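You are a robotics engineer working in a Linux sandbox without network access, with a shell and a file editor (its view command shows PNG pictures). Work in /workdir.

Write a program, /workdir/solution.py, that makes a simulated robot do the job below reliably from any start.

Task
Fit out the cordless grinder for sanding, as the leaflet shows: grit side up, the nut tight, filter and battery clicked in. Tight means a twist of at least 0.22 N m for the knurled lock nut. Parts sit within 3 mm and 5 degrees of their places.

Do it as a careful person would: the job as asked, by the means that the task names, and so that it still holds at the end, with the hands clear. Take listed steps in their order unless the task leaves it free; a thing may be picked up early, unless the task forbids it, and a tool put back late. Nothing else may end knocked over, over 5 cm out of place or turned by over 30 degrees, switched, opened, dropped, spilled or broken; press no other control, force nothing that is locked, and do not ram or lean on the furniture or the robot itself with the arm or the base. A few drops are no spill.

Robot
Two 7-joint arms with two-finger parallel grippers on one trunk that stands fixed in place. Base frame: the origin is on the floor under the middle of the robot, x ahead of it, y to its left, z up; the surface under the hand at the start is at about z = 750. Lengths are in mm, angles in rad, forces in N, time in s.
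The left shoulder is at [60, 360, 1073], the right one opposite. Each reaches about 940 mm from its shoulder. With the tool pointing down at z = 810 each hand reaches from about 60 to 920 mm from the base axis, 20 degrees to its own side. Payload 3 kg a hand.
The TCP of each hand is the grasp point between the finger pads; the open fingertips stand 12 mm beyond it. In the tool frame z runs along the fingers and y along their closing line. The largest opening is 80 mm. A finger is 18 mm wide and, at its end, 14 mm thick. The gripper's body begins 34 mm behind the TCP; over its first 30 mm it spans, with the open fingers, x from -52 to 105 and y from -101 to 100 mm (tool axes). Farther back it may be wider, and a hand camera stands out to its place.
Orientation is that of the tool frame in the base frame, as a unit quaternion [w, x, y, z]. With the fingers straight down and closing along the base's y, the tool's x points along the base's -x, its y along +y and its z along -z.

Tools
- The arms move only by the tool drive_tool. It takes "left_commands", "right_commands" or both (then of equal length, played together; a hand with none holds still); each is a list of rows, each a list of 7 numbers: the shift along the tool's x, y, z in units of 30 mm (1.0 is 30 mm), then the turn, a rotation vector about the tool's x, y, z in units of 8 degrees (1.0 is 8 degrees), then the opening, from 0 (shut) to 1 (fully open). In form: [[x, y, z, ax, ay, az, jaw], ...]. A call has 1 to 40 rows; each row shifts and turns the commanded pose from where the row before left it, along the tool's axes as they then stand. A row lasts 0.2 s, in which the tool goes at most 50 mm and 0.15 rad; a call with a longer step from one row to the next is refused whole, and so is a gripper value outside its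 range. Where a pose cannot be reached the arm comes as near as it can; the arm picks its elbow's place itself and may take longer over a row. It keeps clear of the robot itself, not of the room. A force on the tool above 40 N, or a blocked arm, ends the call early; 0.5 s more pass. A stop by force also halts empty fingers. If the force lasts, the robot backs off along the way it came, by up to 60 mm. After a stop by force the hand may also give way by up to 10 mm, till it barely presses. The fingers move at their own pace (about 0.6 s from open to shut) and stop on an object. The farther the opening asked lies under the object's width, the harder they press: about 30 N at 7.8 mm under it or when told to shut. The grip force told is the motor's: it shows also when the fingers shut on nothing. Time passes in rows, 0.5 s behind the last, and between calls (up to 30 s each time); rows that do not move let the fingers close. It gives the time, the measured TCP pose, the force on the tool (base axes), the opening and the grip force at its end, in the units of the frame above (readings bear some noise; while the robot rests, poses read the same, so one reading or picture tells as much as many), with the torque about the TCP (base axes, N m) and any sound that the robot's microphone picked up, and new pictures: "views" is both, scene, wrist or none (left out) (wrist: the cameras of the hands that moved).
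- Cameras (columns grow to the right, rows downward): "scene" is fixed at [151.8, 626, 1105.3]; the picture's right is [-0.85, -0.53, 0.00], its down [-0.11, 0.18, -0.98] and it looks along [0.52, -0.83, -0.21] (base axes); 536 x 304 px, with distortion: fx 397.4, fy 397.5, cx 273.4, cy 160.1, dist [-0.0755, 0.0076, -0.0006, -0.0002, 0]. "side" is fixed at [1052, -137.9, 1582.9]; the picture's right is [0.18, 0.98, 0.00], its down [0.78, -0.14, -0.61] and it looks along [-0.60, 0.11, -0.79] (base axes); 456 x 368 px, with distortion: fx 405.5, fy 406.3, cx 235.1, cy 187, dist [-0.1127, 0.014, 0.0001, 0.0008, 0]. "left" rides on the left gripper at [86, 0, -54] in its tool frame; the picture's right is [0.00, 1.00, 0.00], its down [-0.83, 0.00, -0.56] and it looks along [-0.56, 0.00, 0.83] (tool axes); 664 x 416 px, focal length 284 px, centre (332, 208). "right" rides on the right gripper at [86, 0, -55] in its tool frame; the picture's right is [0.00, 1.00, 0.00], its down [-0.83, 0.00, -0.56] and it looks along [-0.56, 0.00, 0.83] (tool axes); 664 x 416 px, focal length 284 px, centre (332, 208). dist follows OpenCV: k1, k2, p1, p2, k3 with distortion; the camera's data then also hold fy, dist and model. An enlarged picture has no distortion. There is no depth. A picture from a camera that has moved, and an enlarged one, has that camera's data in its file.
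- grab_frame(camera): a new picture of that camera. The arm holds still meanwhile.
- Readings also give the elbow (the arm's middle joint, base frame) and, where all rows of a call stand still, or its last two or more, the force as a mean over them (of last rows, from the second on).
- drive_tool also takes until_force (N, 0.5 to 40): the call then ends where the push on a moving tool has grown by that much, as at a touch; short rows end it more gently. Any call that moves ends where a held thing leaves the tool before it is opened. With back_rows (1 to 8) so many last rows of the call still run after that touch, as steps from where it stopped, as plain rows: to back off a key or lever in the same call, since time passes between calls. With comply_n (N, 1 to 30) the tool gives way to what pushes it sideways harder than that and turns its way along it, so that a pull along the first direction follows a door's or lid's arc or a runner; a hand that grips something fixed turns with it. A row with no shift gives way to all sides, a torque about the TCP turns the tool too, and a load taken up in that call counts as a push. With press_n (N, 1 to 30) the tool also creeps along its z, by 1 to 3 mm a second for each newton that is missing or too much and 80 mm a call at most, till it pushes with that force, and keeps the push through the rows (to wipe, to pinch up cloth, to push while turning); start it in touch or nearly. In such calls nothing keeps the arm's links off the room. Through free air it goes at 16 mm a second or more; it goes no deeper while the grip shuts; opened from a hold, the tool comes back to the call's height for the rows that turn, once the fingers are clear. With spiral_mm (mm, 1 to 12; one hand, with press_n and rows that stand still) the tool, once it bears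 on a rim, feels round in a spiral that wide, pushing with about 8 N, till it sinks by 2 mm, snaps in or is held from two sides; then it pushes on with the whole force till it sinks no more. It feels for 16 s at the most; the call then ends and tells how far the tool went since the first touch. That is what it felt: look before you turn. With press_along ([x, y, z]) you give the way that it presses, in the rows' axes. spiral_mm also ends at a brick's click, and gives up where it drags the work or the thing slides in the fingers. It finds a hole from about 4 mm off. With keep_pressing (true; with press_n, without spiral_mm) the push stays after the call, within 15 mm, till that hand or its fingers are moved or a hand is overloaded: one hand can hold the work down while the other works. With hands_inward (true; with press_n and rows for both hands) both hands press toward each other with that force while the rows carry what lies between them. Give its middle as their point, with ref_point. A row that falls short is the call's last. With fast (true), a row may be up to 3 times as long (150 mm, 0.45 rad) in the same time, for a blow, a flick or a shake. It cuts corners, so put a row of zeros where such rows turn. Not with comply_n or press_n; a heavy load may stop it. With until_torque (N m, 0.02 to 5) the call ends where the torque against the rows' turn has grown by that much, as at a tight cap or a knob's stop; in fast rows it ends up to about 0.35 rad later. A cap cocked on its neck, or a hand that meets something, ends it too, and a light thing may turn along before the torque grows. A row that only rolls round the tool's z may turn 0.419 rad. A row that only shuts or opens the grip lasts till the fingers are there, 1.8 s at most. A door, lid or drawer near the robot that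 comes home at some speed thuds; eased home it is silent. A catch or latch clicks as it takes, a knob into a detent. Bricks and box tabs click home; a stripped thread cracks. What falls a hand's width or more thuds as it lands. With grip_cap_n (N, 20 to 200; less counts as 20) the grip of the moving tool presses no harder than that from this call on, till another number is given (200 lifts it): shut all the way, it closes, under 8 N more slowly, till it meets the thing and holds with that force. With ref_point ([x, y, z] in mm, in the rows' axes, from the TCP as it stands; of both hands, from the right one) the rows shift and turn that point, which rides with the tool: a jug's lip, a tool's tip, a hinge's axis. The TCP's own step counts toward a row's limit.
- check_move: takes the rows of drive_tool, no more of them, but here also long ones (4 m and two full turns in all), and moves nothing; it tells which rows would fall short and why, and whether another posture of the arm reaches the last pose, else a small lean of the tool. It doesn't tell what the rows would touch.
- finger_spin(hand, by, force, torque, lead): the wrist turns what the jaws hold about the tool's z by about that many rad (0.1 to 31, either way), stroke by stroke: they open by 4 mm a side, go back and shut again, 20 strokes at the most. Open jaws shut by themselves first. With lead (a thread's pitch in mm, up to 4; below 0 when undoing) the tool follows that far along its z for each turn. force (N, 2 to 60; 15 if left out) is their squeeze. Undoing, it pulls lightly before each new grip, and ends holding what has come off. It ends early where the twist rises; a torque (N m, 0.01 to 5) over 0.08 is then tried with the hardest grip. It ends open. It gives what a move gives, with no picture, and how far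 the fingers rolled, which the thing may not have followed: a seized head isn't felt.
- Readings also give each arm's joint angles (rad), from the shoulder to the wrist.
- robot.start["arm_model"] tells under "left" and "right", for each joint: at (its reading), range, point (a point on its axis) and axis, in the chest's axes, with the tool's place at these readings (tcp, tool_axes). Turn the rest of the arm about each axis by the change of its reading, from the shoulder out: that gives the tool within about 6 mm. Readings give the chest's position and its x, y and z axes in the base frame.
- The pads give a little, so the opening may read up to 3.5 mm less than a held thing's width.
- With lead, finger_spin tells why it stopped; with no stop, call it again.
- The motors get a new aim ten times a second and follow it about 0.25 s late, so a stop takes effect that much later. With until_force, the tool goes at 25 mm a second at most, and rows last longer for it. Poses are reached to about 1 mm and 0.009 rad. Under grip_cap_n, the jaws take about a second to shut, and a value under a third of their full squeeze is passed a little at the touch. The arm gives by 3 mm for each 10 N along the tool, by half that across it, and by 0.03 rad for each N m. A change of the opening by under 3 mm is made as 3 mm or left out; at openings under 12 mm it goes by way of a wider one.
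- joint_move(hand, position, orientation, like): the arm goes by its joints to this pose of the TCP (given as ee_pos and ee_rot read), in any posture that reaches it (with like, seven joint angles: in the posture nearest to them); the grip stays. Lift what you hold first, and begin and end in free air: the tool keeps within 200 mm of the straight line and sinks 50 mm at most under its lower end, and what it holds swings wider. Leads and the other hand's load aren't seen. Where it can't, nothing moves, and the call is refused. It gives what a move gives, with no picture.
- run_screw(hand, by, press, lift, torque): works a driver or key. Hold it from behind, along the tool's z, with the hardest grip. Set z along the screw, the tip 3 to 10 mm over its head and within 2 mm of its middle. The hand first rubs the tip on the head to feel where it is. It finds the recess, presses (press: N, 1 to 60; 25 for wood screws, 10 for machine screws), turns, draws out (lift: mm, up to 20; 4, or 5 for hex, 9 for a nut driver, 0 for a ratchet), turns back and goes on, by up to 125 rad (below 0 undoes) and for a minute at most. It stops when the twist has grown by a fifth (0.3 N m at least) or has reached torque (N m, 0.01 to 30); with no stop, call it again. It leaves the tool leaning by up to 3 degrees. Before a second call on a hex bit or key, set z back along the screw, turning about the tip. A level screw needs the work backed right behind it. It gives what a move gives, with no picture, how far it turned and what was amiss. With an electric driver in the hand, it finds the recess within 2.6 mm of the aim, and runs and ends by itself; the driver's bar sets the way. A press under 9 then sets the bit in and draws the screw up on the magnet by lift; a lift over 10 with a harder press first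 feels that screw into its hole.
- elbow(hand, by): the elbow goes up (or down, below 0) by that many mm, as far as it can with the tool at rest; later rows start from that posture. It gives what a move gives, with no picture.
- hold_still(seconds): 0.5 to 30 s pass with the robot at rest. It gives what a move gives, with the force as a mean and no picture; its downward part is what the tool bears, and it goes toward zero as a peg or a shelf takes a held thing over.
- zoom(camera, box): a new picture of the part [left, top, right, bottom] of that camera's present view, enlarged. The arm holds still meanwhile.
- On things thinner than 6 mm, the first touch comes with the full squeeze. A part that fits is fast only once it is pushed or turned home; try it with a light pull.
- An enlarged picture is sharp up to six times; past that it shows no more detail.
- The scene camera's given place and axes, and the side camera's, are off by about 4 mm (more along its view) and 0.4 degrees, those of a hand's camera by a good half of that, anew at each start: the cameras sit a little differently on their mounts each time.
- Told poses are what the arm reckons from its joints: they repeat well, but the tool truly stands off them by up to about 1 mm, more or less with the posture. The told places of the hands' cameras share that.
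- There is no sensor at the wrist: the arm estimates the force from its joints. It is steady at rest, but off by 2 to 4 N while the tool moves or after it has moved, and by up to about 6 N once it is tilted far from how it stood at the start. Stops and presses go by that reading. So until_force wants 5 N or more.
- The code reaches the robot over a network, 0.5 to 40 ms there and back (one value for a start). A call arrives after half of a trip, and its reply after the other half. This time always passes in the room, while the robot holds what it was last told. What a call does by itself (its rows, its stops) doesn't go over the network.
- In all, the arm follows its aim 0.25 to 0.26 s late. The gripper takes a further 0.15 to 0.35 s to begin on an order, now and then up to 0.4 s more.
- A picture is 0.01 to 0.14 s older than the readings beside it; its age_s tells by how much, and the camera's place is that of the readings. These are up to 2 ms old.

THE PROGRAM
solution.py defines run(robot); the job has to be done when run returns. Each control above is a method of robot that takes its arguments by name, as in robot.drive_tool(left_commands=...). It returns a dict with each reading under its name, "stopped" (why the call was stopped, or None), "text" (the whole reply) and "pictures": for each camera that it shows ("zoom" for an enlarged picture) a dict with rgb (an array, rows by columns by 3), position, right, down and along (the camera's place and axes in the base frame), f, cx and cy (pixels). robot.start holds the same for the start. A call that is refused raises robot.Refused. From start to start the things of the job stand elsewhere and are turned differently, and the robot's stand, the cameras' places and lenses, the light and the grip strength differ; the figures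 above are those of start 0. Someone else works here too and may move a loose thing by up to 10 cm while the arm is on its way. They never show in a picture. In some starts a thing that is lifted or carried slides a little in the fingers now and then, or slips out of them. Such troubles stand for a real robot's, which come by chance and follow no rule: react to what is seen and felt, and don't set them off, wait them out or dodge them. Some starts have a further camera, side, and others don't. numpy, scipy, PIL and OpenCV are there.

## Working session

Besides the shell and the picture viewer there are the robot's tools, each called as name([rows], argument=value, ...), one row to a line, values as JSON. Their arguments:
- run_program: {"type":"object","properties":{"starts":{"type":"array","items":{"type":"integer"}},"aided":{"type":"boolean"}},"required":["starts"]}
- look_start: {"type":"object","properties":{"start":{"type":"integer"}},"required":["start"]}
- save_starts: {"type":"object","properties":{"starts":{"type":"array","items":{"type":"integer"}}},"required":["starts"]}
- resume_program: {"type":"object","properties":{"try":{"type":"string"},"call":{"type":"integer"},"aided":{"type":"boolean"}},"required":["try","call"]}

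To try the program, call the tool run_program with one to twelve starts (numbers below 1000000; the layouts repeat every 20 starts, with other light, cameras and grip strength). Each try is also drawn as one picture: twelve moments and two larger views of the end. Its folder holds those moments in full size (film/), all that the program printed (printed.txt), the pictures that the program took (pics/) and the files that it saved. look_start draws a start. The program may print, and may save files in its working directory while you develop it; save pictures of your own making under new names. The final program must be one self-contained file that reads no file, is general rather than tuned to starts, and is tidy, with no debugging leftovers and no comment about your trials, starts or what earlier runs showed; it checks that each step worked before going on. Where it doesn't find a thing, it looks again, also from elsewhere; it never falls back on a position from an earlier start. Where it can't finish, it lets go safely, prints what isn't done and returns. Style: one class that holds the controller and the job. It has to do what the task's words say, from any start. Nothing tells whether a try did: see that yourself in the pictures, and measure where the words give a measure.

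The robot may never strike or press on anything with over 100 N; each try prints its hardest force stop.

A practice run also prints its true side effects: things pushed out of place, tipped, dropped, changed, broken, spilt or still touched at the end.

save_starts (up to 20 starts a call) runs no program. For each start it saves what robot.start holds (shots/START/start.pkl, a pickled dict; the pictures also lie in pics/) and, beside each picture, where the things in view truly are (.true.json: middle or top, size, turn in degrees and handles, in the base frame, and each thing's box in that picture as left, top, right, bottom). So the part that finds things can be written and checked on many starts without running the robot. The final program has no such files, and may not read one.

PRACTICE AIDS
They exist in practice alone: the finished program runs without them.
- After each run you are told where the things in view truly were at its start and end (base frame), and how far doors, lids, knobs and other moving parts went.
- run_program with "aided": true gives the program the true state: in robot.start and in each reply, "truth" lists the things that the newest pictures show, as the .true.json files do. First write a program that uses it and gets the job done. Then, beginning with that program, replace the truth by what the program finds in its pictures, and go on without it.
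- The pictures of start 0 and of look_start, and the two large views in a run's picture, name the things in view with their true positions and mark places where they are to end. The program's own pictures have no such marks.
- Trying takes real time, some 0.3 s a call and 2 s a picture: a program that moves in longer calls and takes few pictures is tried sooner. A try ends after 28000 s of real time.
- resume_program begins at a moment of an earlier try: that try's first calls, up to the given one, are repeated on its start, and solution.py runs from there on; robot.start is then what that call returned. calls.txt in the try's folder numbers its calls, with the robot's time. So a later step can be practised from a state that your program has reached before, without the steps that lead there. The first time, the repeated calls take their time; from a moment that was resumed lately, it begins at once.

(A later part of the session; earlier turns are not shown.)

```bash
cd /workdir && sed -n 441,870p src/e_job.py
```

```text
            self.set_down(plan.target)
        return bool(plan)

    def plan_drag(self, part):
        """A way to slide a part under the shut fingertips: into the open, or a flat one to the board's edge."""
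        place = self.places[part.name]
        start, top = apply(place, part.middle) * (1, 1, 0), relief(np.eye(4), [(part, place)])
        points = [start] + [start + 32 * turn(Z, a)[:3, 0] for a in range(0, 360, 60) if part.by_rim]
        touches = []
        for hand, point, yaw, tilt in itertools.product(SIDES, points, range(0, 360, 20), (0, -25, -45)):
            tool = frame(point) @ grips(0 * Z, [yaw], [tilt], 0)[0].pose
            tips = apply(tool, FINGER_SKIN)
            tool = frame((top(tips) - tips[:, 2]).max() * Z) @ tool
            grip = Record(pose=inverse(place) @ frame(8 * Z) @ tool, width=-SPARE)
            cost = self.awkwardness(hand, self.kit @ tool, grip, part) - tilt / 20 + 3 * (point is not start)
            touches += [Record(hand=hand, grip=grip, tool=tool, cost=cost)] * int(cost < np.inf)
        radius = np.linalg.norm((apply(place, part.skin) - start)[:, :2], axis=1).max() + 3
        others = [(thing, inverse(self.kit) @ pose) for thing, pose in self.things(but=part)]
        ends = drag_ends(start, radius, np.array(EDGE_PLACES if part.by_rim else SPARE_PLACES), others)
        for end, plan in itertools.product(ends, sorted(touches, key=lambda touch: touch.cost)[:60]):
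            way = self.kit @ subdivide([plan.tool, frame(end - start) @ plan.tool], 15, 1)[::-1]
            if all(strain(plan.hand, tool) < 6 and self.finger_room(frame(6 * Z) @ tool, 0, part) > 2
                   and self.body_room(plan.hand, tool, part) > 4 for tool in way):
                return Record(shift=end - start, **vars(plan))
        return None

    def drag(self, part):
        """Slide a part to where it is easier to grip; tell whether there was a way to."""
        plan = self.plan_drag(part)
        if plan:
            tool = self.approach(part, plan) @ plan.grip.pose
            self.straddle(part, tool, 0)
            if not self.nudge(-18 * Z, until_force=6)["stopped"]:
                raise RuntimeError(f"the fingers do not feel the {part.name}")
            self.drive(frame(self.kit[:3, :3] @ plan.shift) @ self.tool, step=5,
                       press_n=8, press_along=(-self.tool[2, :3]).tolist())
            self.places[part.name] = frame(plan.shift) @ self.places[part.name]
            self.go(frame(15 * Z) @ self.tool, step=5)
            self.back_off()
            self.survey([part], self.places[part.name][:3, 3])
        return bool(plan)

    def blocks(self, other, part):
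        """Whether a part could be gripped if the other one were gone."""
        place = self.places.pop(other.name)
        plan = self.plan_rim(part) if part.by_rim else self.plan_move(part)
        self.places[other.name] = place
        return bool(plan)

    def make_room(self, part):
        """Do one thing toward getting a good grip on a part: move it, move a neighbour, or slide it."""
        spot = self.places[part.name][:3, 3]
        ways = {name: np.linalg.norm(place[:3, 3] - spot) for name, place in self.places.items()}
        neighbours = sorted((other for other in PARTS if 0 < ways.get(other.name, 0) < NEIGHBOURLY
                             and other.name not in self.fitted), key=lambda other: ways[other.name])
        if not (self.move_aside(part)
                or any(self.blocks(other, part) and self.move_aside(other, spot) for other in neighbours)
                or self.drag(part) or any(self.move_aside(other, spot) for other in neighbours)):
            raise RuntimeError(f"there is no room to grip the {part.name}")

    def fetch(self, part):
        """Take a part in a grip that serves for fitting it, and give the seat to go to."""
        plan_for, take = (self.plan_rim, self.take_by_rim) if part.by_rim else (self.plan_fitting, self.take)
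        for _ in range(6):
            plan = plan_for(part)
            if plan:
                take(part, plan)
                return plan.target
            self.make_room(part)
        raise RuntimeError(f"no grip serves for fitting the {part.name}")

    def off_post(self, part, hand, side, flip):
        """The flattest way to tip a part up on its post from one side: grips with open fingers, then shut ones."""
        place, path = self.kit @ self.places[part.name] @ side, []
        for lift in range(0, 21, 5):
            for slope in range(40, 73, 4):
                grip = rim_grip(part, lift, slope, 3)
                tool = place @ grip.pose @ flip
                if strain(hand, tool) < np.inf and self.body_room(hand, tool) > 6:
                    path.append(grip)
                    break
            else:
                return None
        return Record(path=path, off=[rim_grip(part, lift, slope) for lift in np.linspace(24, slope, 5)],
                      depth=RIM_DEPTH, merit=-slope / 4 - strain(hand, tool))

    def off_rest(self, part, hand, side, flip):
        """The deepest and straightest way to take a part that leans or juts out, and to raise it about its far edge."""
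        place = self.kit @ self.places[part.name] @ side
        for depth, slope in sorted(itertools.product((13, 10, 7, 5), range(0, 73, 8)), key=lambda p: p[1] - 6 * p[0]):
            grip = rim_grip(part, 0, slope, 2, depth)
            tool = place @ grip.pose @ flip
            if strain(hand, tool) < np.inf and self.finger_room(tool, grip.width + 6) > 1:
                off = [rim_grip(part, lift, slope, 0, depth, RIM_RADIUS) for lift in np.linspace(0, slope, 7)[1:]]
                way = [tool, tool @ frame(-STAND_OFF * Z), *(place @ step.pose @ flip for step in off[1::2])]
                if all(strain(hand, pose) < np.inf and self.body_room(hand, pose, part) > 5
                       and self.finger_room(pose, grip.width + 6, part) > 1 for pose in way):
                    return Record(path=[grip], off=off, depth=depth, merit=depth - slope / 6 - strain(hand, tool))
        return None

    def plan_rim(self, part):
        """The easiest hand and sides from which to take a flat part by its rim and bring it to its seat, or None."""
        place, plans = self.places[part.name], []
        on_post = place[2, 2] > 0.99 and np.linalg.norm([DISC_POST, PAD_POST] - place[:3, 3], axis=1).min() < 7
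        if on_post:
            self.places[part.name] = frame(place[:3, 3])
        over = 0 if place[2, 2] > 0 else 180
        face = about((part.underside + part.thickness / 2) * Z, turn(X, over))
        for hand, roll in itertools.product(SIDES, (0, 180)):
            seats, flip = [], turn(Z, roll + over)
            for seat in (part.seat @ turn(Z, yaw) for yaw in range(25, 156, 10)):
                tool = self.kit @ frame(6 * Z) @ seat @ rim_grip(part, 0, 0).pose @ turn(Z, roll)
                seats.append(Record(pose=seat, merit=min(self.body_room(hand, tool, part), 9) - strain(hand, tool)))
            for side in (turn(Z, yaw) @ face for yaw in range(-175, 180, 10) if best(seats).merit > -8):
                plan = (self.off_post if on_post else self.off_rest)(part, hand, side, flip)
                if plan:
                    for grip in plan.path + plan.off:
                        grip.pose = side @ grip.pose @ flip
                    plan.merit += best(seats).merit
                    plans.append(Record(hand=hand, roll=roll, grip=plan.path[0], target=best(seats).pose, **vars(plan)))
        return best(plans) if plans else None

    def take_by_rim(self, part, plan):
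        """Get one finger under a flat part's rim, close on that and lift the part."""
        place = self.approach(part, plan)
        if len(plan.path) > 1:
            place = frame(place[:3, 3], self.kit[:3, :3])
        self.straddle(part, place @ plan.grip.pose, plan.grip.width + 6)
        for grip in plan.path:
            self.jaw[self.hand] = grip.width
            self.drive(*3 * [place @ grip.pose], step=3, turn_step=2)
        self.grip(0)
        self.drive(*(place @ grip.pose for grip in plan.off), step=2)
        self.go(frame(30 * Z) @ self.tool, step=5)
        if self.opening < part.thickness / 5:
            raise RuntimeError(f"the fingers did not get hold of the {part.name}")
        del self.places[part.name]
        wedged = min((rim_grip(part, 0, skew, 0, plan.depth) for skew in range(45)),
                     key=lambda grip: abs(grip.width - self.opening))
        self.held = Record(part=part, hand=self.hand, pose=inverse(wedged.pose @ turn(Z, plan.roll)),
                           width=self.opening, target=plan.target)
        self.sight_held()

    # ------------------------------------------------------------ fitting

    def height_over(self, seat):
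        return (self.held_place() - seat)[2, 3]

    def lower(self, part, seat, home):
        """Lower the held part till it is at most home over its seat; where it stands on a rim, try beside that."""
        clear = part.entry + 4
        self.travel(self.carrying(seat, clear + (14 if part.period == 0 else 28)))
        self.sight_kit(self.sight_held())
        for offset in FEELERS:
            self.line_up(seat, clear)
            aimed = frame(offset) @ seat
            self.go(self.carrying(aimed, clear - 1))
            self.drive(self.carrying(aimed, -0.5), step=2, until_force=7)
            self.sight_held()
            if self.height_over(seat) < home:
                return
            self.go(frame((clear - self.height_over(seat) + 2) * Z) @ self.tool, step=5)
        raise RuntimeError(f"the {part.name} does not go onto its seat")

    def slide_on(self, part):
        """Fit a part that lies loosely on its seat."""
        self.lower(part, self.fetch(part), 2)
        self.release()

    def fit_guard(self, part):
        """The guard overhangs its ring: drawn back against the collar, it binds there and stays level."""
        self.lower(part, self.fetch(part), 2)
        self.nudge(3 * Y, until_force=7)
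        self.release()

    def prop_guard(self):
        """Raise the tipped guard's wall with the left hand's fingertips, and keep it up."""
        tipped, level = (frame(apply(pose, GUARD_BACK)) @ PROP for pose in (self.places[GUARD.name], GUARD.seat))
        self.use("left")
        self.jaw[self.hand] = 0
        self.travel(self.kit @ frame((0, 8, 40)) @ tipped)
        self.sight_kit()
        self.go(self.kit @ frame(6 * Y) @ tipped, step=10)
        self.nudge(-9 * Y, until_force=5)
        self.nudge((level - tipped)[:3, 3] - 1.5 * Y, until_force=7)

    def level_guard(self, tilt):
        """Grip the tipped guard's ring from the front, draw it down and bind it against the collar again."""
        self.use("right")
        if tilt > 7.5:
            self.prop_guard()
        self.hand, self.jaw["right"] = "right", 58
        self.travel(self.kit @ frame(-60 * Y) @ RING_GRIP)
        self.sight_kit()
        self.go(self.kit @ frame(-12 * Y) @ RING_GRIP, step=8)
        self.drive(self.kit @ RING_GRIP, step=2, until_force=7)
        if gap(self.tool, self.kit @ RING_GRIP)[0] < 3:
            self.grip(42)
        if tilt > 7.5:
            self.hand = "left"
            self.go(self.kit @ frame(10 * Y) @ inverse(self.kit) @ self.tool, step=3)
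            self.use("right")
        self.nudge((0, -0.5, -5), until_force=12)
        self.nudge(6 * Y, until_force=12)
        self.grip(58)
        self.go(self.tool @ frame(-12 * Z), self.kit @ frame(-60 * Y) @ RING_GRIP, step=6)

    def watch_spindle(self):
        """Let the other hand's camera look down on the spindle."""
        self.hand = self.other
        self.jaw[self.hand] = 80
        self.travel(aim(apply(self.kit, SPINDLE_TOP * Z), 270, 12, -80 * SIDES[self.hand]))
        self.sight_kit()
        self.sight_spindle(self.picture(apply(self.kit, SPINDLE.skin)))
        self.hand, self.watch = self.other, self.kit

    def settle(self, pose, height=0):
        """Nudge the hand till the held part stands closely over a pose."""
        for _ in range(8):
            self.go(self.carrying(pose, height), step=4, turn_step=3)
            if np.linalg.norm((self.held_place() - pose)[:2, 3]) < 0.35:
                return

    def lay_on(self, part):
        """Bring the pad or the disc down over the spindle and draw the fingers off its rim."""
        seat = self.held.target if self.held else self.fetch(part)
        for slant in np.arange(0, 12, 0.5):
            pose = frame(RIM_RADIUS * np.sin(np.radians(slant)) * Z) @ seat @ frame(slant / 30 * X) @ turn(Y, slant)
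            fingers = apply(pose @ inverse(self.held.pose), finger_skin(self.opening + 2))
            if part is PAD or fingers[np.hypot(*fingers.T[:2]) < RIM_RADIUS + 1, 2].min() > seat[2, 3]:
                break
        over = SPINDLE_TOP - pose[2, 3] + 3
        self.use(self.held.hand)
        self.travel(self.carrying(frame(-65 * seat[:3, 0]) @ pose, over + 12))
        self.watch_spindle()
        self.travel(self.carrying(pose, over + 12))
        self.sight_spindle(self.picture(apply(self.kit, SPINDLE.skin)), (1.5, 1.5, 1.5))
        for offset in FEELERS:
            aimed = frame(offset) @ pose
            for _ in range(2):
                self.sight_held()
                self.settle(aimed, over)
            for height in (max(over - 8, 0), 0 if slant else 2):
                self.drive(self.carrying(aimed, height), step=1, until_force=7)
                self.sight_held()
            if self.height_over(pose) < min(over - 5, 8):
                break
            self.go(frame((over + 4 - self.height_over(pose)) * Z) @ self.tool, step=4)
        else:
            raise RuntimeError(f"the {part.name} does not go over the spindle")
        self.places[part.name], self.held, self.watch = seat, None, None
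        self.grip(self.opening + 4)
        self.go(frame(-30 * (self.kit @ seat)[:3, 0]) @ self.tool, step=3)
        self.hand = self.other

    def twist(self, axis, sweep, lead=0.0, **options):
        """Turn the hand clockwise about the z of a pose, as far as the wrist allows, and give how far that was."""
        limits = SIDES[self.hand] * np.subtract(self.reading[self.hand + "_joint angles"][6], ROLL_RANGE)
        sweep = np.clip(sweep, *sorted(np.degrees(limits)))
        poses = [axis @ frame(-lead * a / 360 * Z) @ turn(Z, -a) @ inverse(axis) @ self.tool
                 for a in np.linspace(0, sweep, 5)]
        return np.inf if self.drive(*poses, turn_step=19, fast=True, **options)["stopped"] else sweep

    def run_down(self, part):
        """Turn the nut, which is held on the spindle's tip, down the thread in long strokes."""
        axis, turned = self.kit @ frame(self.held_place()[:3, 3]), 0
        self.places[part.name], self.held = part.seat, None
        self.nudge(-Z)
        while turned < FREE_RUN:
            if turned:
                self.twist(axis, -360)
                self.grip(0)
            turned = min(FREE_RUN, turned + self.twist(axis, FREE_RUN + 1 - turned, PITCH, until_torque=0.2))
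            self.grip(48, grip_cap_n=20 if turned < FREE_RUN else 200)
            upright = swing(self.tool[:3, 2], -axis[:3, 2]) @ self.tool
            self.go(frame(apply(axis, (8 - PITCH * turned / 360) * Z), upright[:3, :3]))

    def screw_on(self, part):
        """Put the nut on the spindle, unless it is there already, and make it tight."""
        if np.linalg.norm(self.places[part.name][:2, 3]) > 3:
            self.lower(part, self.fetch(part), 9.9)
            self.run_down(part)
        else:
            self.use("right")
            self.jaw[self.hand] = 48
            tool = self.kit @ frame(self.places[part.name][:3, 3] + 8 * Z) @ DOWN
            self.travel(tool @ frame(-STAND_OFF * Z))
            self.go(tool, step=5, until_force=9)
        for _ in range(6):
            stopped = self.call("finger_spin", hand=self.hand, by=15, force=20, torque=TIGHT, lead=PITCH)["stopped"]
            if stopped:
                break
        if "rose to the torque" not in str(stopped):
            raise RuntimeError(f"the {part.name} did not become tight")
        self.fast.append(part.name)
        self.back_off()

    def click_in(self, part):
        """Fit a part that has to be pressed home."""
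        seat = self.fetch(part)
        self.sounds = ""
        self.lower(part, seat, 12)
        for force in (14, 22, 28, 34):
            if "snap" not in self.sounds:
                self.nudge(-24 * Z, until_force=force)
        if "snap" not in self.sounds:
            raise RuntimeError(f"the {part.name} does not click in")
        self.fast.append(part.name)
        self.release()

    # ------------------------------------------------------------ the job

    def inspect(self, part):
        """Measure a part that should be on its seat."""
        seat = part.seat
        poses = [about(GUARD_PIVOT, turn(X, -tilt)) @ seat for tilt in range(0, 15 if part is GUARD else 1, 2)]
        for way in (None, 250, 200, 320):
            if way:
                self.look_at(seat[:3, 3], way)
            views = [self.picture(apply(self.kit @ seat, part.skin))]
            found = best_pose(part, [(self.kit @ pose, grid(3, 1)) for pose in poses], views, self.things(but=part),
                              (2, 2, 2, 3, 3, 3), 1.5)
            if found.merit > (LIKELY if way else SURE):
                self.places[part.name] = inverse(self.kit) @ found.pose
                return
        del self.places[part.name]
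        raise RuntimeError(f"the {part.name} is not on its seat")

    def is_fitted(self, part):
        place = self.places.get(part.name)
        if place is None or part.name in FASTENED and part.name not in self.fast:
            return False
        way = np.linalg.norm(apply(place, part.middle) - apply(part.seat, part.middle))
        return way < 6 and angle(place[:3, 2], Z) < (20 if part is GUARD else 5)

    def keep_guard_level(self):
        for _ in range(4):
            self.look_at(GUARD.seat[:3, 3], 250)
            self.inspect(GUARD)
            tilt = angle(self.places[GUARD.name][:3, 2], Z)
            if tilt < 3:
                return
            self.level_guard(tilt)
        raise RuntimeError("the guard does not stay level")

    def let_go(self):
        """Put the held part down on a free place of the board or, failing that, on whatever is below it."""
        part, place = self.held.part, self.held_place()
        grip = Record(pose=inverse(self.held.pose), width=self.opening)
        targets = [Record(pose=pose, cost=cost + gap(place, pose)[1] / 120
                          + self.awkwardness(self.hand, self.carrying(pose, 3), grip, part))
                   for pose, cost in self.spare_places(part, place)]
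        for target in sorted(targets, key=lambda target: target.cost)[:3]:
            if self.held and target.cost < np.inf:
                self.attempt(self.set_down, target.pose)
        if self.held:
            self.drive(frame((BENCH_Z + 15 - self.tool[2, 3]) * Z) @ self.tool, step=4, until_force=7)
            self.release()

    def recover(self, keep):
        """Get the hands clear after a failed step, and put down what is held unless it is to be kept."""
        self.watch = None
        for self.hand in self.other, self.hand:
            if not self.loaded and self.finger_room(self.tool, self.opening) < 20:
                self.attempt(self.back_off)
        if self.held:
            self.hand = self.held.hand
            if not (self.attempt(self.sight_held) and keep) and self.held:
                self.let_go()

    def install(self, part, step):
        """Fit a part by a step, and check it; after a failure, find the part again and start over."""
        near = None
        for attempt in range(ATTEMPTS):
            try:
                if attempt:
                    near = apply(inverse(self.kit), self.tool[:3, 3])
                    self.recover(keep=part.by_rim)
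                if not self.held and (attempt or part.name not in self.places):
                    self.survey([part], near)
                if not self.is_fitted(part):
                    step(part)
                self.inspect(part)
                if self.is_fitted(part):
                    return
                raise RuntimeError("it does not sit rightly")
            except RuntimeError as trouble:
                print(f"Fitting the {part.name}: {trouble}.")
        raise RuntimeError(f"the {part.name} could not be fitted")

    def attempt(self, action, *arguments):
        """Run an action whose failure does not end the job, and tell whether it worked."""
        try:
            action(*arguments)
        except RuntimeError as trouble:
            print(f"Trouble: {trouble}.")
            return False
        return True

    def run(self):
        steps = (self.fit_guard, self.slide_on, self.lay_on, self.lay_on, self.screw_on, self.click_in, self.click_in)
        level = False
        if self.attempt(self.set_up):
            self.attempt(self.survey, [part for part in PARTS if not part.by_rim])
            for part, step in zip(PARTS, steps):
                if not self.attempt(self.install, part, step):
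                    self.attempt(self.recover, False)
                    break
                self.fitted.append(part.name)
                if part is GUARD or NUT.name in self.fitted:
                    level = self.attempt(self.keep_guard_level)
                if part.by_rim:
                    self.attempt(self.park, self.hand)
            for hand in self.hand, self.other:
                self.attempt(self.park, hand)
        undone = [part.name for part in PARTS if part.name not in self.fitted or part is GUARD and not level]
        print("Not in place: " + ", ".join(undone) + "." if undone else "The grinder is fitted out.")


def run(robot):
    GrinderJob(robot).run()
```

```bash
cd /workdir && cat tools/build.sh dev/wrap.py tools/core.py tools/lg.sh tools/ed.py; ls dev tools; cat dev/m_all.py
```

```text
#!/bin/bash
# build.sh [main [run call]]
cd /workdir
if [ -z "$1" ]; then cat src/*.py > solution.py; else cat src/*.py dev/wrap.py dev/$1.py > solution.py
if [ -z "$2" ]; then echo "STATE=None; BASE=0" >> solution.py; else python3 -c "
import pickle;print('STATE=%r; BASE=$3'%pickle.load(open('runs/$2/states.pkl','rb'))[$3].hex())" >> solution.py; fi; fi
python3 -c "import ast;ast.parse(open('/workdir/solution.py').read())" && wc -l solution.py


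# ======== dev only
import pickle as _pk, time as _time, traceback as _tb, zlib as _z
np.set_printoptions(precision=2, suppress=True, linewidth=170)
class Rec:
    def __init__(s,robot): s.r=robot; s.start=robot.start; s.Refused=robot.Refused; s.log=[]; s.truth={}; s.note(robot.start); s.t0=_time.time(); s.tcall=0; s.out=[]; s.states={}; s.job=None
    def note(s,r):
        for t in r.get('truth') or []: s.truth[t['name']]=t
    def __getattr__(s,n):
        def f(**k):
            t=_time.time()
            try: r=getattr(s.r,n)(**k)
            except s.Refused as e: s.log.append((n,k,str(e))); s.say('REFUSED',n,str(e)[:200]); raise
            s.tcall+=_time.time()-t
            s.log.append((n,k,r)); s.note(r)
            return r
        return f
    def say(s,*a): s.out.append('[%d] '%(len(s.log)+BASE)+' '.join(str(x) for x in a))
    def save(s):
        if 'replay' in vars(s.r): print('\n'.join(s.out)); return
        def slim(r):
            if isinstance(r,str): return r
            r=dict(r); r['pictures']={c:{k:v for k,v in p.items() if k!='rgb'} for c,p in (r.get('pictures') or {}).items()}; return r
        _pk.dump((slim(s.start),[(n,k,slim(r)) for n,k,r in s.log]),open('rec.pkl','wb'))
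        if s.job: snap(s,s.job); _pk.dump(s.states,open('states.pkl','wb'))
        s.say('real %.0f s, in calls %.0f'%(_time.time()-s.t0,s.tcall))
        open('log.txt','w').write('\n'.join(s.out)+'\n')
TN={'guard':'disc guard','flange':'brass inner flange','backing pad':'rubber backing pad','fibre disc':'red fibre disc','lock nut':'knurled lock nut','filter':'orange dust filter','battery':'battery pack'}
def cmp(rb,part,f):
    t=rb.truth.get(TN[part.name])
    if f is None: return 'None'
    c=apply(f.pose,part.middle); fw=-f.pose[:3,1]
    return '%s merit %.2f at %s yaw %.1f tilt %.1f'%(part.name,f.merit,c,np.degrees(np.arctan2(fw[1],fw[0])),angle(f.pose[:3,2],Z))+(' | err %s true yaw %s tilt %s'%(c-t['centre'],t['yaw'],t['tilt']) if t else '')
def run(robot):
    rb=Rec(robot)
    try: main(rb)
    except Exception: print(_tb.format_exc()[-100:]); rb.say('TRACE',[(f.name,f.lineno) for f in _tb.extract_tb(__import__('sys').exc_info()[2]) if f.name!='g'],_tb.format_exc().splitlines()[-1])
    finally: rb.save()
def short(v):
    if isinstance(v,np.ndarray) and v.shape==(4,4): return '<%s %s>'%(v[:3,3].round(1),rotvec(v).round(1))
    if hasattr(v,'name') and hasattr(v,'solids'): return v.name
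    if hasattr(v,'rgb'): return 'view'
    if callable(v): return ''
    if hasattr(v,'roll'): return '{%s %s d%d w%.0f r%d %s}'%(v.hand,short(v.grip.pose),v.depth,v.grip.width,v.roll,short(v.target))
    if isinstance(v,Record): return '{'+' '.join('%s=%s'%(k,short(x)) for k,x in vars(v).items())+'}'
    if isinstance(v,(list,tuple)): return '['+','.join(short(x) for x in v[:4])+']'
    if isinstance(v,float): return '%.2f'%v
    return str(v)
QUIET='attempt call tool_of rows drive go grip things obstacles body_room finger_room room_at in_reach routes picture awkwardness choose_grip spare_places carrying held_place use park off_post off_rest nudge height_over is_handy'.split()
def snap(rb,j):
    d={k:v for k,v in vars(j).items() if k!='robot' and not callable(v)}
    d['reading']={k:v for k,v in j.reading.items() if k.startswith(('left','right'))}
    if j.held: d['held']=Record(**{**vars(j.held),'part':j.held.part.name})
    rb.states[len(rb.log)+BASE]=_z.compress(_pk.dumps(d))
def traced(rb):
    rb.start={'pictures':{},**rb.start}; j=GrinderJob(rb); depth=[0]; rb.job=j
    if STATE:
        d=_pk.loads(_z.decompress(bytes.fromhex(STATE))); vars(j).update(d); j.reading.update(rb.start); rb.start=dict(j.reading)
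        if j.held: j.held.part=[p for p in PARTS if p.name==j.held.part][0]; j.hand=j.held.hand
    def wrap(n,f):
        def g(*a,**k):
            t=_time.time(); i=len(rb.out); rb.say(' '*depth[0]+n,*map(short,a)); depth[0]+=1; k0=j.kit; c0=len(rb.log)
            try: r=f(*a,**k)
            except RuntimeError as e: rb.out[i]+=' !! '+str(e).split('; the comm')[0][-50:]; raise
            finally: depth[0]-=1
            x=''
            if n in('sight_kit','sight_spindle'): p=apply(inverse(k0)@j.tool,30*Z); x='moved %s kit %s s%.2f n%d'%(apply(j.kit,p)-apply(k0,p),short(j.kit),FIT[0].support,FIT[0].count)
            if n=='sight_held': x='in hand %s at %s m%.2f'%(short(j.held.pose),short(j.held_place()),LAST[0].merit)
            if n=='settle': x='%d calls, at %s'%(len(rb.log)-c0,short(j.held_place()))
            if n=='travel': x='%d calls j %s e %s'%(len(rb.log)-c0,np.round(j.reading[j.hand+'_joint angles'],1),np.round(j.reading[j.hand+'_elbow']))
            if n in('search','inspect'): x=short(j.places.get(a[0].name))
            if n=='sight': x='%s m%.2f n%d'%(short(inverse(j.kit)@r.pose),r.merit,r.count)
            elif r is not None and not x: x=short(r)
            rb.out[i]+=' -> '+x+(' (%.0fs)'%(_time.time()-t) if _time.time()-t>4 else '')
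            return r
        return g
    for n,f in vars(GrinderJob).items():
        if callable(f) and n[0]!='_' and n not in QUIET: setattr(j,n,wrap(n,getattr(j,n)))
    c=j.call
    def call(control,**k):
        snap(rb,j); r=c(control,**k); h=j.hand
        if control in('grab_frame','zoom'): return r
        if control=='check_move':
            if 'fall short' in r['text']: rb.say(' '*depth[0]+'CHECK',r['text'][:230].replace('\n',' ').replace('(1 is at the shoulder)','').replace('another posture of the arm reaches the last pose','AP').replace('hand would fall short',''))
            return r
        o={a:b for a,b in k.items() if 'commands' not in a}; F=np.array(r[h+'_force'])
        extra={a:b for a,b in r.items() if not a.startswith(('left','right','chest')) and not a.startswith('stopped') and a not in('clock','text','pictures','truth')}
        if o or r['stopped'] or extra or np.abs(F).max()>6 or abs(r[h+'_opening']-OP.get(h,0))>.5:
            rb.say(' '*depth[0]+'*',control if control!='drive_tool' else h,o or '',apply(inverse(j.kit if j.kit is not None else np.eye(4)),j.tool[:3,3]).round(1),'F',F,'o',r[h+'_opening'],extra or '',(r['stopped'] or '').replace('the force on the tool changed by as much as was asked','TOUCH').split('; the commanded')[0])
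        OP[h]=r[h+'_opening']
        return r
    j.call=call
    return j
LAST=[None]; OP={}; FIT=[None]
_fit=fit
def fit(*a,**k):
    FIT[0]=_fit(*a,**k); return FIT[0]
_rate=rate
def rate(*a):
    LAST[0]=_rate(*a); return LAST[0]
LEN={'guard':450,'flange':300,'backing pad':520,'fibre disc':480,'lock nut':280,'filter':380,'battery':220}
def chaos(rb,j,odds,seed=0):
    """practice: let parts fall on the way"""
    rng=np.random.default_rng([seed,int(np.sum(rb.start['pictures']['scene']['rgb'])) if rb.start.get('pictures',{}).get('scene') else 0])
    left={n:rng.uniform(0,LEN[n]) for n in odds if rng.random()<odds[n]}; on=[0]; tr,dr=j.travel,j.drive
    def travel(g):
        on[0]=1
        try: tr(g)
        finally: on[0]=0
    def drive(*poses,**k):
        n=j.held.part.name if j.loaded and on[0] else None
        if n in left:
            way=[j.tool]+subdivide([j.tool,*poses],20,7)
            for i in range(1,len(way)):
                left[n]-=gap(way[i-1],way[i])[0]
                if left[n]<0:
                    del left[n]; dr(*way[1:i+1],**k); rb.say('DROP',n,short(j.held_place()))
                    snap(rb,j); rb.drive_tool(**{j.hand+'_commands':[[0]*6+[1]]*8})
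                    if n=='guard': return j.drive(frame(40*Z)@j.tool)
                    return j.grip(0)
        return dr(*poses,**k)
    j.travel,j.drive=travel,drive
    return left
import glob,pickle,sys,json,time
for _f in sorted(glob.glob('/workdir/src/*.py')): exec(compile(open(_f).read(),_f,'exec'))
np.set_printoptions(precision=2, suppress=True, linewidth=170)
def rpose(r,h):
    q=r[h+'_ee_rot']; return frame(r[h+'_ee_pos'],Rotation.from_quat([*q[1:],q[0]]).as_matrix())
def load(f,mount=None):
    p=pickle.load(open(f,'rb')); r=p['read']
    h=min(('left','right'),key=lambda h:np.linalg.norm(np.array(r[h+'_ee_pos'])-p['position']))
    v=make_view(p,rpose(r,h),r[h+'_opening'],np.eye(4),np.eye(4) if mount is None else mount[h]); v.hand=h; v.name=f; v.truth=p.get('truth'); v.pic=p
    return v
def draw(v,things,others=(),sc=1,gain=1.4):
    im=(255*(v.rgb[:,:,::-1]/255)**(1/gain)).astype(np.uint8); im=cv2.resize(im,None,fx=sc,fy=sc,interpolation=cv2.INTER_CUBIC)
    for i,(s,p) in enumerate(things):
        P,A,rim=visible_edges(s,p,v,[t for j,t in enumerate(things) if j!=i]+list(others))
        for q,r in zip(project(v,P)[0],rim): cv2.circle(im,tuple(np.round(((q+.5)*sc-.5)*8).astype(int)),6,(0,0,255) if r else (255,255,0),-1,cv2.LINE_AA,3)
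    return im[::-1,::-1].copy()
def mont(ims,cols,out='/tmp/m.png'):
    H=max(i.shape[0] for i in ims);W=max(i.shape[1] for i in ims)
    M=np.zeros((-(-len(ims)//cols)*H,cols*W,3),np.uint8)
    for k,i in enumerate(ims): M[k//cols*H:k//cols*H+i.shape[0],k%cols*W:k%cols*W+i.shape[1]]=i
    cv2.imwrite(out,M)

import os
sys.path.insert(0,'/workdir/tools')
from truth import truth
TN={'guard':'disc guard','flange':'brass inner flange','backing pad':'rubber backing pad','fibre disc':'red fibre disc','lock nut':'knurled lock nut','filter':'orange dust filter','battery':'battery pack'}
def run_pics(d):
    """pictures of a run, with readings if there is a record"""
    fs=[f for f in sorted(glob.glob(d+'/pics/*.png'),key=lambda f:int(os.path.basename(f).split('_')[0])) if not os.path.basename(f).startswith('000')]
    out=[]
    if os.path.exists(d+'/rec.pkl'):
        st,log=pickle.load(open(d+'/rec.pkl','rb')); read=dict(st); base=min(pickle.load(open(d+'/states.pkl','rb'))) if os.path.exists(d+'/states.pkl') else 0; i=len(fs)-sum(len(r['pictures']) for n,k,r in log if not isinstance(r,str))
        for c,(n,k,r) in enumerate(log):
            if isinstance(r,str): continue
            read.update(r)
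            for cam,p in r['pictures'].items():
                h=k['camera']; out.append(Record(file=fs[i],p=p,hand=h,tool=rpose(read,h),opening=read[h+'_opening'],call=c+1+base,zoom=cam=='zoom',truth={t['name']:t for t in r.get('truth') or []})); i+=1
    else:
        h=None
        for f in fs:
            p=json.load(open(f[:-4]+'.json')); c=f[:-4].split('_')[-1]; h=h if c=='zoom' else c
            cam=frame(p['position'],np.column_stack([p[k] for k in('right','down','along')]))
            out.append(Record(file=f,p=p,hand=h,tool=cam@inverse(CAMERA),opening=79.9,call=0,zoom=c=='zoom',truth={}))
    return out
def pview(q,cams=None):
    p=dict(q.p); p['rgb']=cv2.imread(q.file)[:,:,::-1]
    v=make_view(p,q.tool,q.opening,**(cams[q.hand] if cams else {})); v.name=q.file; return v
def run_setup(d):
    P=run_pics(d); c=d+'/setup.pkl'
    if not os.path.exists(c):
        cams={}
        for h in('left','right'):
            v=pview([q for q in P if q.hand==h][0]); cams[h]=dict(mount=find_mount(v)[0],white=white_of(v))
        kit=find_kit([pview([q for q in P if q.hand==h][0],cams) for h in cams]).pose
        pickle.dump((cams,kit),open(c,'wb'))
    return (P,*pickle.load(open(c,'rb')))
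def fixed(kit): return [(KIT,kit),(LEAFLET,kit@LEAFLET_POSE),(PAD,kit@frame(PAD_POST)),(DISC,kit@frame(DISC_POST))]
import zlib
def state(d,c):
    return Record(**pickle.loads(zlib.decompress(pickle.load(open(d+'/states.pkl','rb'))[c])))
def sh(v): return '<%s %s>'%(v[:3,3].round(2),rotvec(v).round(1))
def gv(d,name):
    q=[q for q in run_pics(d) if name in q.file][0]; S=pickle.load(open(d+'/states.pkl','rb')); s=state(d,q.call)
    return pview(q,s.cameras),s
def job_at(d,c):
    class R: start={'pictures':{}}
    j=GrinderJob(R); vars(j).update(vars(state(d,c)))
    if j.held: j.held.part=[p for p in PARTS if p.name==j.held.part][0]
    return j
def cv_(d,c):
    q=[q for q in run_pics(d) if q.call==c][0]; return pview(q,state(d,c).cameras)
#!/bin/bash
# lg.sh run [from-pattern]
sed -e 's/\([^] ]\)  */\1 /g; s/\[ /[/g; s/ \]/]/g; s/ -> $//; s/\]  */] /g' /workdir/runs/$1/log.txt | cut -c1-${W:-210}
def sub(f,a,b,n=1):
    f='/workdir/'+f; s=open(f).read(); assert a in s,(f,a); open(f,'w').write(s.replace(a,b,n))
def method(name,text,f='src/e_job.py'):
    """replace a method or function (up to the next def or rule at the same indent)"""
    import re
    f='/workdir/'+f; s=open(f).read()
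    m=re.search(r'^( *)def %s\('%name,s,re.M); assert m,name; ind=m.group(1)
    e=re.compile(r'\n\n+(?=%s\S)'%(' {0,%d}'%len(ind))).search(s,m.end())
    open(f,'w').write(s[:m.start()]+text.strip('\n')+(s[e.start():] if e else '\n\n\n') if text.strip() else s[:m.start()]+s[e.end():])
dev:
base.py
e1.py
e2.py
e3.py
e4.py
e5.py
m_a.py
m_all.py
m_b.py
m_c.py
m_collect.py
m_d.py
m_drop.py
m_e.py
m_f.py
m_g.py
m_h.py
m_survey.py
wrap.py

tools:
build.sh
carry.py
cases.py
core.py
ed.py
fake.py
grid.py
lg.sh
measure.py
merits.py
mont.py
ortho.py
show.py
slips.py
t_drop.py
t_find.py
t_kit.py
t_mount.py
t_spots.py
tr.py
truth.py
txt.py
def main(rb):
    traced(rb).run()
```

```bash
cd /workdir && tools/lg.sh 035_start1 | awk -F'[][]' '$2>=285 && $2<=330' | cut -c1-200; echo ......; tools/lg.sh 035_start10 | grep -n "56\.\|force on\|!!" | head -30 | cut -c1-220
```

```text
[285] sight_kit -> moved [-1.65 0.79 -0.98] kit <[605. -180.6 767.6] [0.1 -0.1 -0.2]> s0.84 n317
[286] sight lock nut <[86.3 -43.5 6.4] [0.3 1.2 -0.]> -> <[88.7 -45.3 6.3] [-0.8 -0.2 0.2]> m0.94 n127
[287] straddle lock nut <[693.7 -226.3 783.9] [-160.3 66.5 20.3]> 50 -> (4s)
[288] * right [98.8 -53.9 60.8] F [-1.3 -0.8 -0.4] o 49.8 
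[289] * right {'until_force': 9} [89.1 -45.3 16.4] F [-1.8 -0.7 0.9] o 49.8 
[290] * right [89.5 -45.4 16.7] F [-1.4 -1.2 2.5] o 35.0 
[291] * right {'until_force': 15} [89.2 -45.1 41.] F [-1.1 -1.8 -1.4] o 27.2 
[291] sight_held -> in hand <[-8.9 0.5 13.8] [150. -62.3 -42.6]> at <[80.2 -37. 29.8] [-12.6 -12.1 0.2]> m0.66
[293] set_down <[0.1 -159.9 6.] [0. 0. -30.]> !! the lock nut slipped out of the fingers
[293] travel <[608.6 -354.8 820.3] [-124.1 95.7 35.2]> !! the lock nut slipped out of the fingers
[295] recover
[295] back_off
[296] * right [89.5 -45.2 43.] F [-0.5 -1.2 -1.1] o 14.0 
[297] survey [lock nut] [89.48 -45.13 43.07] -> (18s)
[297] look_at [60. -45.13 0.] -> view (6s)
[297] travel <[641.9 -225.9 1006.6] [-0. -161. -0.]> -> 2 calls j [0.7 0.5 -0.5 1.6 0.3 1.5 0.] e [247. -269. 1325.]
[300] * right [37.4 -44.3 239.] F [0.5 -0.5 -0.8] o 80.1 
[300] sight_kit -> moved [0.36 -1.18 -0.25] kit <[604.8 -182.6 767.3] [-0.1 -0. -0.]> s0.84 n540
[301] take_stock view {'lock nut': array([89.48, -45.13, 43.07])} -> (12s)
[301] sight filter <[105. -105.4 0.1] [-0.1 -0.2 0.2]> -> <[105.3 -105.2 -0.2] [-0.4 -0.1 0.]> m0.89 n282
[302] search lock nut view [89.48 -45.13 43.07] -> <[87.5 -42.1 6.2] [-0.1 0.1 2.]> (11s)
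[303] is_fitted lock nut -> False
[303] screw_on lock nut !! fingers met something on their way to the lock nut
[303] fetch lock nut !! fingers met something on their way to the lock nut
[303] plan_fitting lock nut
[303] make_room lock nut !! fingers met something on their way to the lock nut
[303] move_aside lock nut !! fingers met something on their way to the lock nut
[303] plan_move lock nut None -> {hand=right grip={pose=<[0.2 -0.2 9.9] [-159.8 66.2 21.]> width=36 cost=1.50 fits=False} target=<[0.1 -159.9 6.] [0. 0. -30.]>}
[303] take lock nut {hand=right grip={pose=<[0.2 -0.2 9.9] [-159.8 66.2 21.]> width=36 cost=1.50 fits=False} target=<[0.1 -159.9 6.] [0. 0. -30.]>} !! fingers met something on their way to the lock nu
[303] approach lock nut {hand=right grip={pose=<[0.2 -0.2 9.9] [-159.8 66.2 21.]> width=36 cost=1.50 fits=False} target=<[0.1 -159.9 6.] [0. 0. -30.]>} -> <[695.3 -226.2 774.3] [-0.9 -0.3 3.9]> (10s)
[303] travel <[701.1 -232.7 826.9] [-161.3 63.6 21.2]> -> 3 calls j [0.3 0.7 -0.1 1.6 0.3 1. -2.5] e [325. -301. 1255.] (9s)
[306] sight_kit -> moved [0.97 2.2 1.36] kit <[605.9 -180.2 768.6] [0.1 -0.2 -0.1]> s0.86 n323
[307] sight lock nut <[87.5 -42.1 6.2] [-0.1 0.1 2.]> -> <[89.4 -45.9 5.6] [-1. -0.2 4.]> m0.90 n129
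[308] straddle lock nut <[695.5 -226.3 784.2] [-163.1 61.3 20.5]> 50 !! fingers met something on their way to the lock nut
[309] * right [95.4 -51.9 58.1] F [-1.3 -0.6 0.6] o 50.1 
[310] * right {'until_force': 9} [92.4 -48.5 31.5] F [-0.7 0.3 0.6] o 50.1 {'stops so far': '1, the hardest at 40 N'} stopped in row 8 (right hand): the force on the tool passed its limit at 40 N (the
[310] recover -> (5s)
[310] back_off -> (5s)
[311] * right [92.3 -48.5 31.5] F [-0.6 -0.3 -0.3] o 64.1 {'stops so far': '1, the hardest at 40 N'} 
[312] * right [101.3 -55.5 75.2] F [-0.9 -1.3 -0.5] o 64.1 {'stops so far': '1, the hardest at 40 N'} 
[312] survey [lock nut] [92.45 -48.54 31.48] -> (9s)
[312] look_at [60. -48.54 0.] -> view (9s)
[312] travel <[642.9 -228.8 1007.5] [-0. -161. -0.]> -> 3 calls j [0.6 0.5 -0.5 1.6 0.3 1.5 0.] e [248. -273. 1325.] (6s)
[314] * right [101.3 -55. 238.6] F [-0.9 -0.2 -1.] o 64.1 {'stops so far': '1, the hardest at 40 N'} 
[315] * right [38.3 -48.8 239.] F [0.5 -1.3 -0.6] o 64.1 {'stops so far': '1, the hardest at 40 N'} 
[316] * right [38. -47.9 239.4] F [-0.2 -0.2 -0.7] o 80.1 {'stops so far': '1, the hardest at 40 N'} 
[316] sight_kit -> moved [0.25 -0.9 -0.88] kit <[605.1 -182.5 767.5] [-0.3 0.1 0.]> s0.84 n546
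[317] take_stock view {'lock nut': array([92.45, -48.54, 31.48])}
[317] sight filter <[105.3 -105.2 -0.2] [-0.4 -0.1 0.]> -> <[103.7 -108.9 -0.4] [-0. 0. 5.7]> m0.84 n272
[318] is_fitted lock nut -> False
[318] screw_on lock nut !! the lock nut slipped out of the fingers
[318] fetch lock nut !! the lock nut slipped out of the fingers
[318] plan_fitting lock nut
[318] make_room lock nut -> (50s)
[318] move_aside lock nut -> False
[318] plan_move lock nut None
[318] blocks filter lock nut -> True
[318] plan_move lock nut -> {hand=right grip={pose=<[0.2 -0.2 9.9] [-159.8 66.2 21.]> width=36 cost=1.50 fits=False} target=<[0. -159.9 6.] [0. 0. 0.]>}
[318] move_aside filter [89.43 -45.88 5.59] -> True (47s)
[318] plan_move filter [89.43 -45.88 5.59] -> {hand=right grip={pose=<[-0. -0. 50.] [-127.3 127.3 0.]> width=8 cost=0.00 fits=True} target=<[-92. 100. -0.1] [0. 0. 0.]>}
[318] take filter {hand=right grip={pose=<[-0. -0. 50.] [-127.3 127.3 0.]> width=8 cost=0.00 fits=True} target=<[-92. 100. -0.1] [0. 0. 0.]>} -> (20s)
[318] approach filter {hand=right grip={pose=<[-0. -0. 50.] [-127.3 127.3 0.]> width=8 cost=0.00 fits=True} target=<[-92. 100. -0.1] [0. 0. 0.]>} -> <[709.3 -290. 766.5] [0.4 -0.1 5.5]> (7s)
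[318] travel <[709. -290.9 862.4] [133.2 -120.6 0.1]> -> 2 calls j [0.3 0.6 -0.3 1.8 0.2 0.8 -1.7] e [297. -299. 1289.] (5s)
[320] * right [104.1 -108.9 93.8] F [-1.2 -1.2 0.8] o 80.1 {'stops so far': '1, the hardest at 40 N'} 
[320] sight_kit -> moved [-1.01 0.12 -1.11] kit <[604.4 -182. 766.6] [0. -0. -0.1]> s0.87 n245
[321] sight filter <[103.7 -108.9 -0.4] [-0. 0. 5.7]> -> <[105.1 -107.9 -0.2] [0.4 -0.1 5.5]> m0.97 n246
[322] straddle filter <[709.2 -290.3 816.5] [-132.9 120.8 0.3]> 22 -> (4s)
[323] * right [105.1 -109.3 95.2] F [-1.3 -1.5 0.1] o 22.1 {'stops so far': '1, the hardest at 40 N'} 
[324] * right {'until_force': 9} [104.3 -107.9 49.9] F [0.6 -2.2 1.3] o 22.1 {'stops so far': '1, the hardest at 40 N'} 
[325] * right [104.3 -107.9 50.1] F [0.1 -2.1 2.1] o 7.0 {'stops so far': '1, the hardest at 40 N'} 
[326] * right {'until_force': 15} [104.7 -107.9 74.6] F [-0.4 -2. -0.3] o 7.0 {'stops so far': '1, the hardest at 40 N'} 
[326] sight_held -> in hand <[0.1 -0.1 49.9] [127.1 -127.3 0.2]> at <[104.8 -107.5 24.7] [0.5 0.1 5.7]> m0.92
[327] set_down <[-92. 100. -0.1] [0. 0. 0.]> -> (27s)
[327] travel <[512.2 -81.9 856.3] [-127. 127.3 -0.2]> -> 4 calls j [0.7 0.3 -0.1 2.3 0.1 0.5 -1.1] e [200. -258. 1350.] (11s)
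[329] * right [104.3 -107.6 209.7] F [-1.4 -2.7 -2.] o 7.0 {'stops so far': '1, the hardest at 40 N'} 
[330] * right [-91.6 99.8 209.] F [0.4 -1.8 0.1] o 6.7 {'stops so far': '1, the hardest at 40 N'} 
......
44:[44] travel <[656.4 -73.4 909.6] [-2.1 -179.7 1.2]> -> 4 calls j [0.5 0.8 0.1 1.4 -0.1 1. 0.6] e [294. 211. 1245.] (12s)
54:[57] * left {'until_force': 15} [1.3 56.1 114.1] F [-0.6 1. -1.6] o 4.1 
59:[63] * left {'until_force': 7} [0.6 56.7 97.4] F [0.2 -3.8 1.6] o 4.1 
62:[64] * left [0.6 56.7 97.3] F [-1. 1. 0.] o 18.1 
71:[73] install flange !! the flange could not be fitted
73:[73] slide_on flange !! the flange slipped out of the fingers
87:[82] lower flange <[0. 0. 88.5] [0. 0. 0.]> 2 !! the flange slipped out of the fingers
88:[82] travel <[654.1 -128.6 919.5] [-0.6 178.9 -0.4]> !! the flange slipped out of the fingers
90:[84] survey [flange] [-145.45 32.47 130.99] !! not found: flange
136:[125] travel <[556.9 -52.1 1006.1] [-0. -161. -0.]> -> 2 calls j [0.5 0.5 0.1 1.5 0.1 1.4 0.6] e [251. 235. 1306.] (5s)
159:[146] travel <[642.2 36.5 1007.1] [-0. -161. -0.]> -> 2 calls j [0.4 0.6 0.1 1.3 0.1 1.5 0.5] e [290. 256. 1280.]
179:[170] sight_kit -> moved [-0.01 0.42 -1.56] kit <[656.2 -129.2 767.2] [-0. -0.2 0.1]> s0.83 n563
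197:[183] sight_kit -> moved [1.07 0.03 0.38] kit <[656. -128.2 767.8] [0.1 0. -0.]> s0.61 n221
223:[209] survey [flange] [-73.68 323.15 239.91] !! not found: flange
238:[220] sight_kit -> moved [0.4 0.12 0.43] kit <[656. -128.4 767.2] [0. 0. 0.1]> s0.81 n691
291:[267] sight_kit -> moved [-0.59 -0.36 0.11] kit <[656.2 -129.1 766.8] [0. -0.2 0.1]> s0.82 n565
393:[370] sight_kit -> moved [-0.15 -0.04 -0.85] kit <[656. -128.9 767.] [-0. -0. 0.2]> s0.79 n595
442:[419] sight_kit -> moved [-0.38 -0.26 -0.57] kit <[656.2 -128.7 767.2] [0. -0. 0.2]> s0.81 n560
466:[440] slide_on flange !! the flange is no longer where it was
467:[440] fetch flange !! the flange is no longer where it was
469:[440] take flange {hand=right grip={pose=<[0. -0. 9.] [-180. 0. 0.]> width=30 cost=0.00 fits=True} target=<[0. 0. 88.5] [0. 0. -15.]>} !! the flange is no longer where it was
470:[440] approach flange {hand=right grip={pose=<[0. -0. 9.] [-180. 0. 0.]> width=30 cost=0.00 fits=True} target=<[0. 0. 88.5] [0. 0. -15.]>} !! the flange is no longer where it was
475:[445] survey [flange] [-167.37 46.51 44.03] !! not found: flange
530:[500] sight_kit -> moved [0.65 -0.49 0.03] kit <[656.3 -128.3 767.4] [0.1 -0. 0.1]> s0.84 n585
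567:[536] travel <[395.6 -128.3 1005.6] [-0. -161. -0.]> -> 3 calls j [1.1 0.3 -0.2 1.8 0.3 1.3 0.7] e [156. 213. 1348.] (4s)
600:[568] travel <[582.3 196. 1007.4] [-0. -161. -0.]> -> 2 calls j [0.8 0.3 -0.6 1.9 0.2 1.4 0.1] e [201. 277. 1356.]
606:[573] survey [flange] [-73.45 322.76 238.33] !! not found: flange
621:[584] sight_kit -> moved [0.53 -0. 0.86] kit <[656.1 -128.5 767.2] [0.1 0. 0.1]> s0.80 n695
627:[588] travel <[652.5 241.5 1006.4] [-0. -161. -0.]> -> 2 calls j [0.7 0.5 -0.6 1.6 0.3 1.5 -0.] e [256. 266. 1317.]
628:[590] sight_kit -> moved [-1.16 -0.74 -0.62] kit <[656. -129.3 766.8] [0. -0.1 0.2]> s0.80 n591
```

```bash
cd /workdir && ls runs/035_start4 runs/035_start4/film | head -40; tools/lg.sh 035_start4 | grep -n "!!\|drag\|search" | cut -c1-200 | head -30
```

```text
runs/035_start4:
calls.txt
film
film.png
log.txt
pics
printed.txt
rec.pkl
solution.py
states.pkl

runs/035_start4/film:
00_0s.png
01_52s.png
02_76s.png
03_102s.png
04_129s.png
05_166s.png
06_209s.png
07_264s.png
08_334s.png
09_395s.png
10_614s.png
11_743s.png
12:[12] search guard view None -> <[105.1 310. -1.] [-0.3 0. -0.1]> (33s)
13:[13] search battery view None -> <[-8.7 432.4 -2.5] [-68.2 66.4 -71.6]> (38s)
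14:[14] search filter view None -> None (14s)
15:[14] search lock nut view None -> None (50s)
16:[23] search flange view None -> <[-66.5 156.6 4.4] [0.1 -0.1 -2.2]> (7s)
24:[31] search filter view None -> <[105.2 -105.4 -0.1] [-0.1 0. 0.1]> (10s)
25:[32] search lock nut view None -> <[70.8 -31.1 6.3] [0.1 -0.1 -2.2]> (19s)
372:[374] install battery !! the battery could not be fitted
374:[374] click_in battery !! there is no room to grip the battery
375:[374] fetch battery !! there is no room to grip the battery
380:[374] drag battery -> True (30s)
381:[374] plan_drag battery -> {shift=[-21.14 -107.47 0.] hand=left grip={pose=<[1.1 -47.5 2.3] [-90.9 23.2 24.3]> width=-14} tool=<[-8.9 432.5 37.1] [-90. 155.9 0.]> cost=0.36}
405:[391] make_room battery !! there is no room to grip the battery
408:[391] drag battery -> False
409:[391] plan_drag battery
418:[394] click_in battery !! there is no room to grip the battery
419:[394] fetch battery !! there is no room to grip the battery
421:[394] make_room battery !! there is no room to grip the battery
424:[394] drag battery -> False
425:[394] plan_drag battery
434:[397] click_in battery !! there is no room to grip the battery
435:[397] fetch battery !! there is no room to grip the battery
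437:[397] make_room battery !! there is no room to grip the battery
440:[397] drag battery -> False
441:[397] plan_drag battery
450:[400] click_in battery !! there is no room to grip the battery
451:[400] fetch battery !! there is no room to grip the battery
453:[400] make_room battery !! there is no room to grip the battery
456:[400] drag battery -> False
457:[400] plan_drag battery
```

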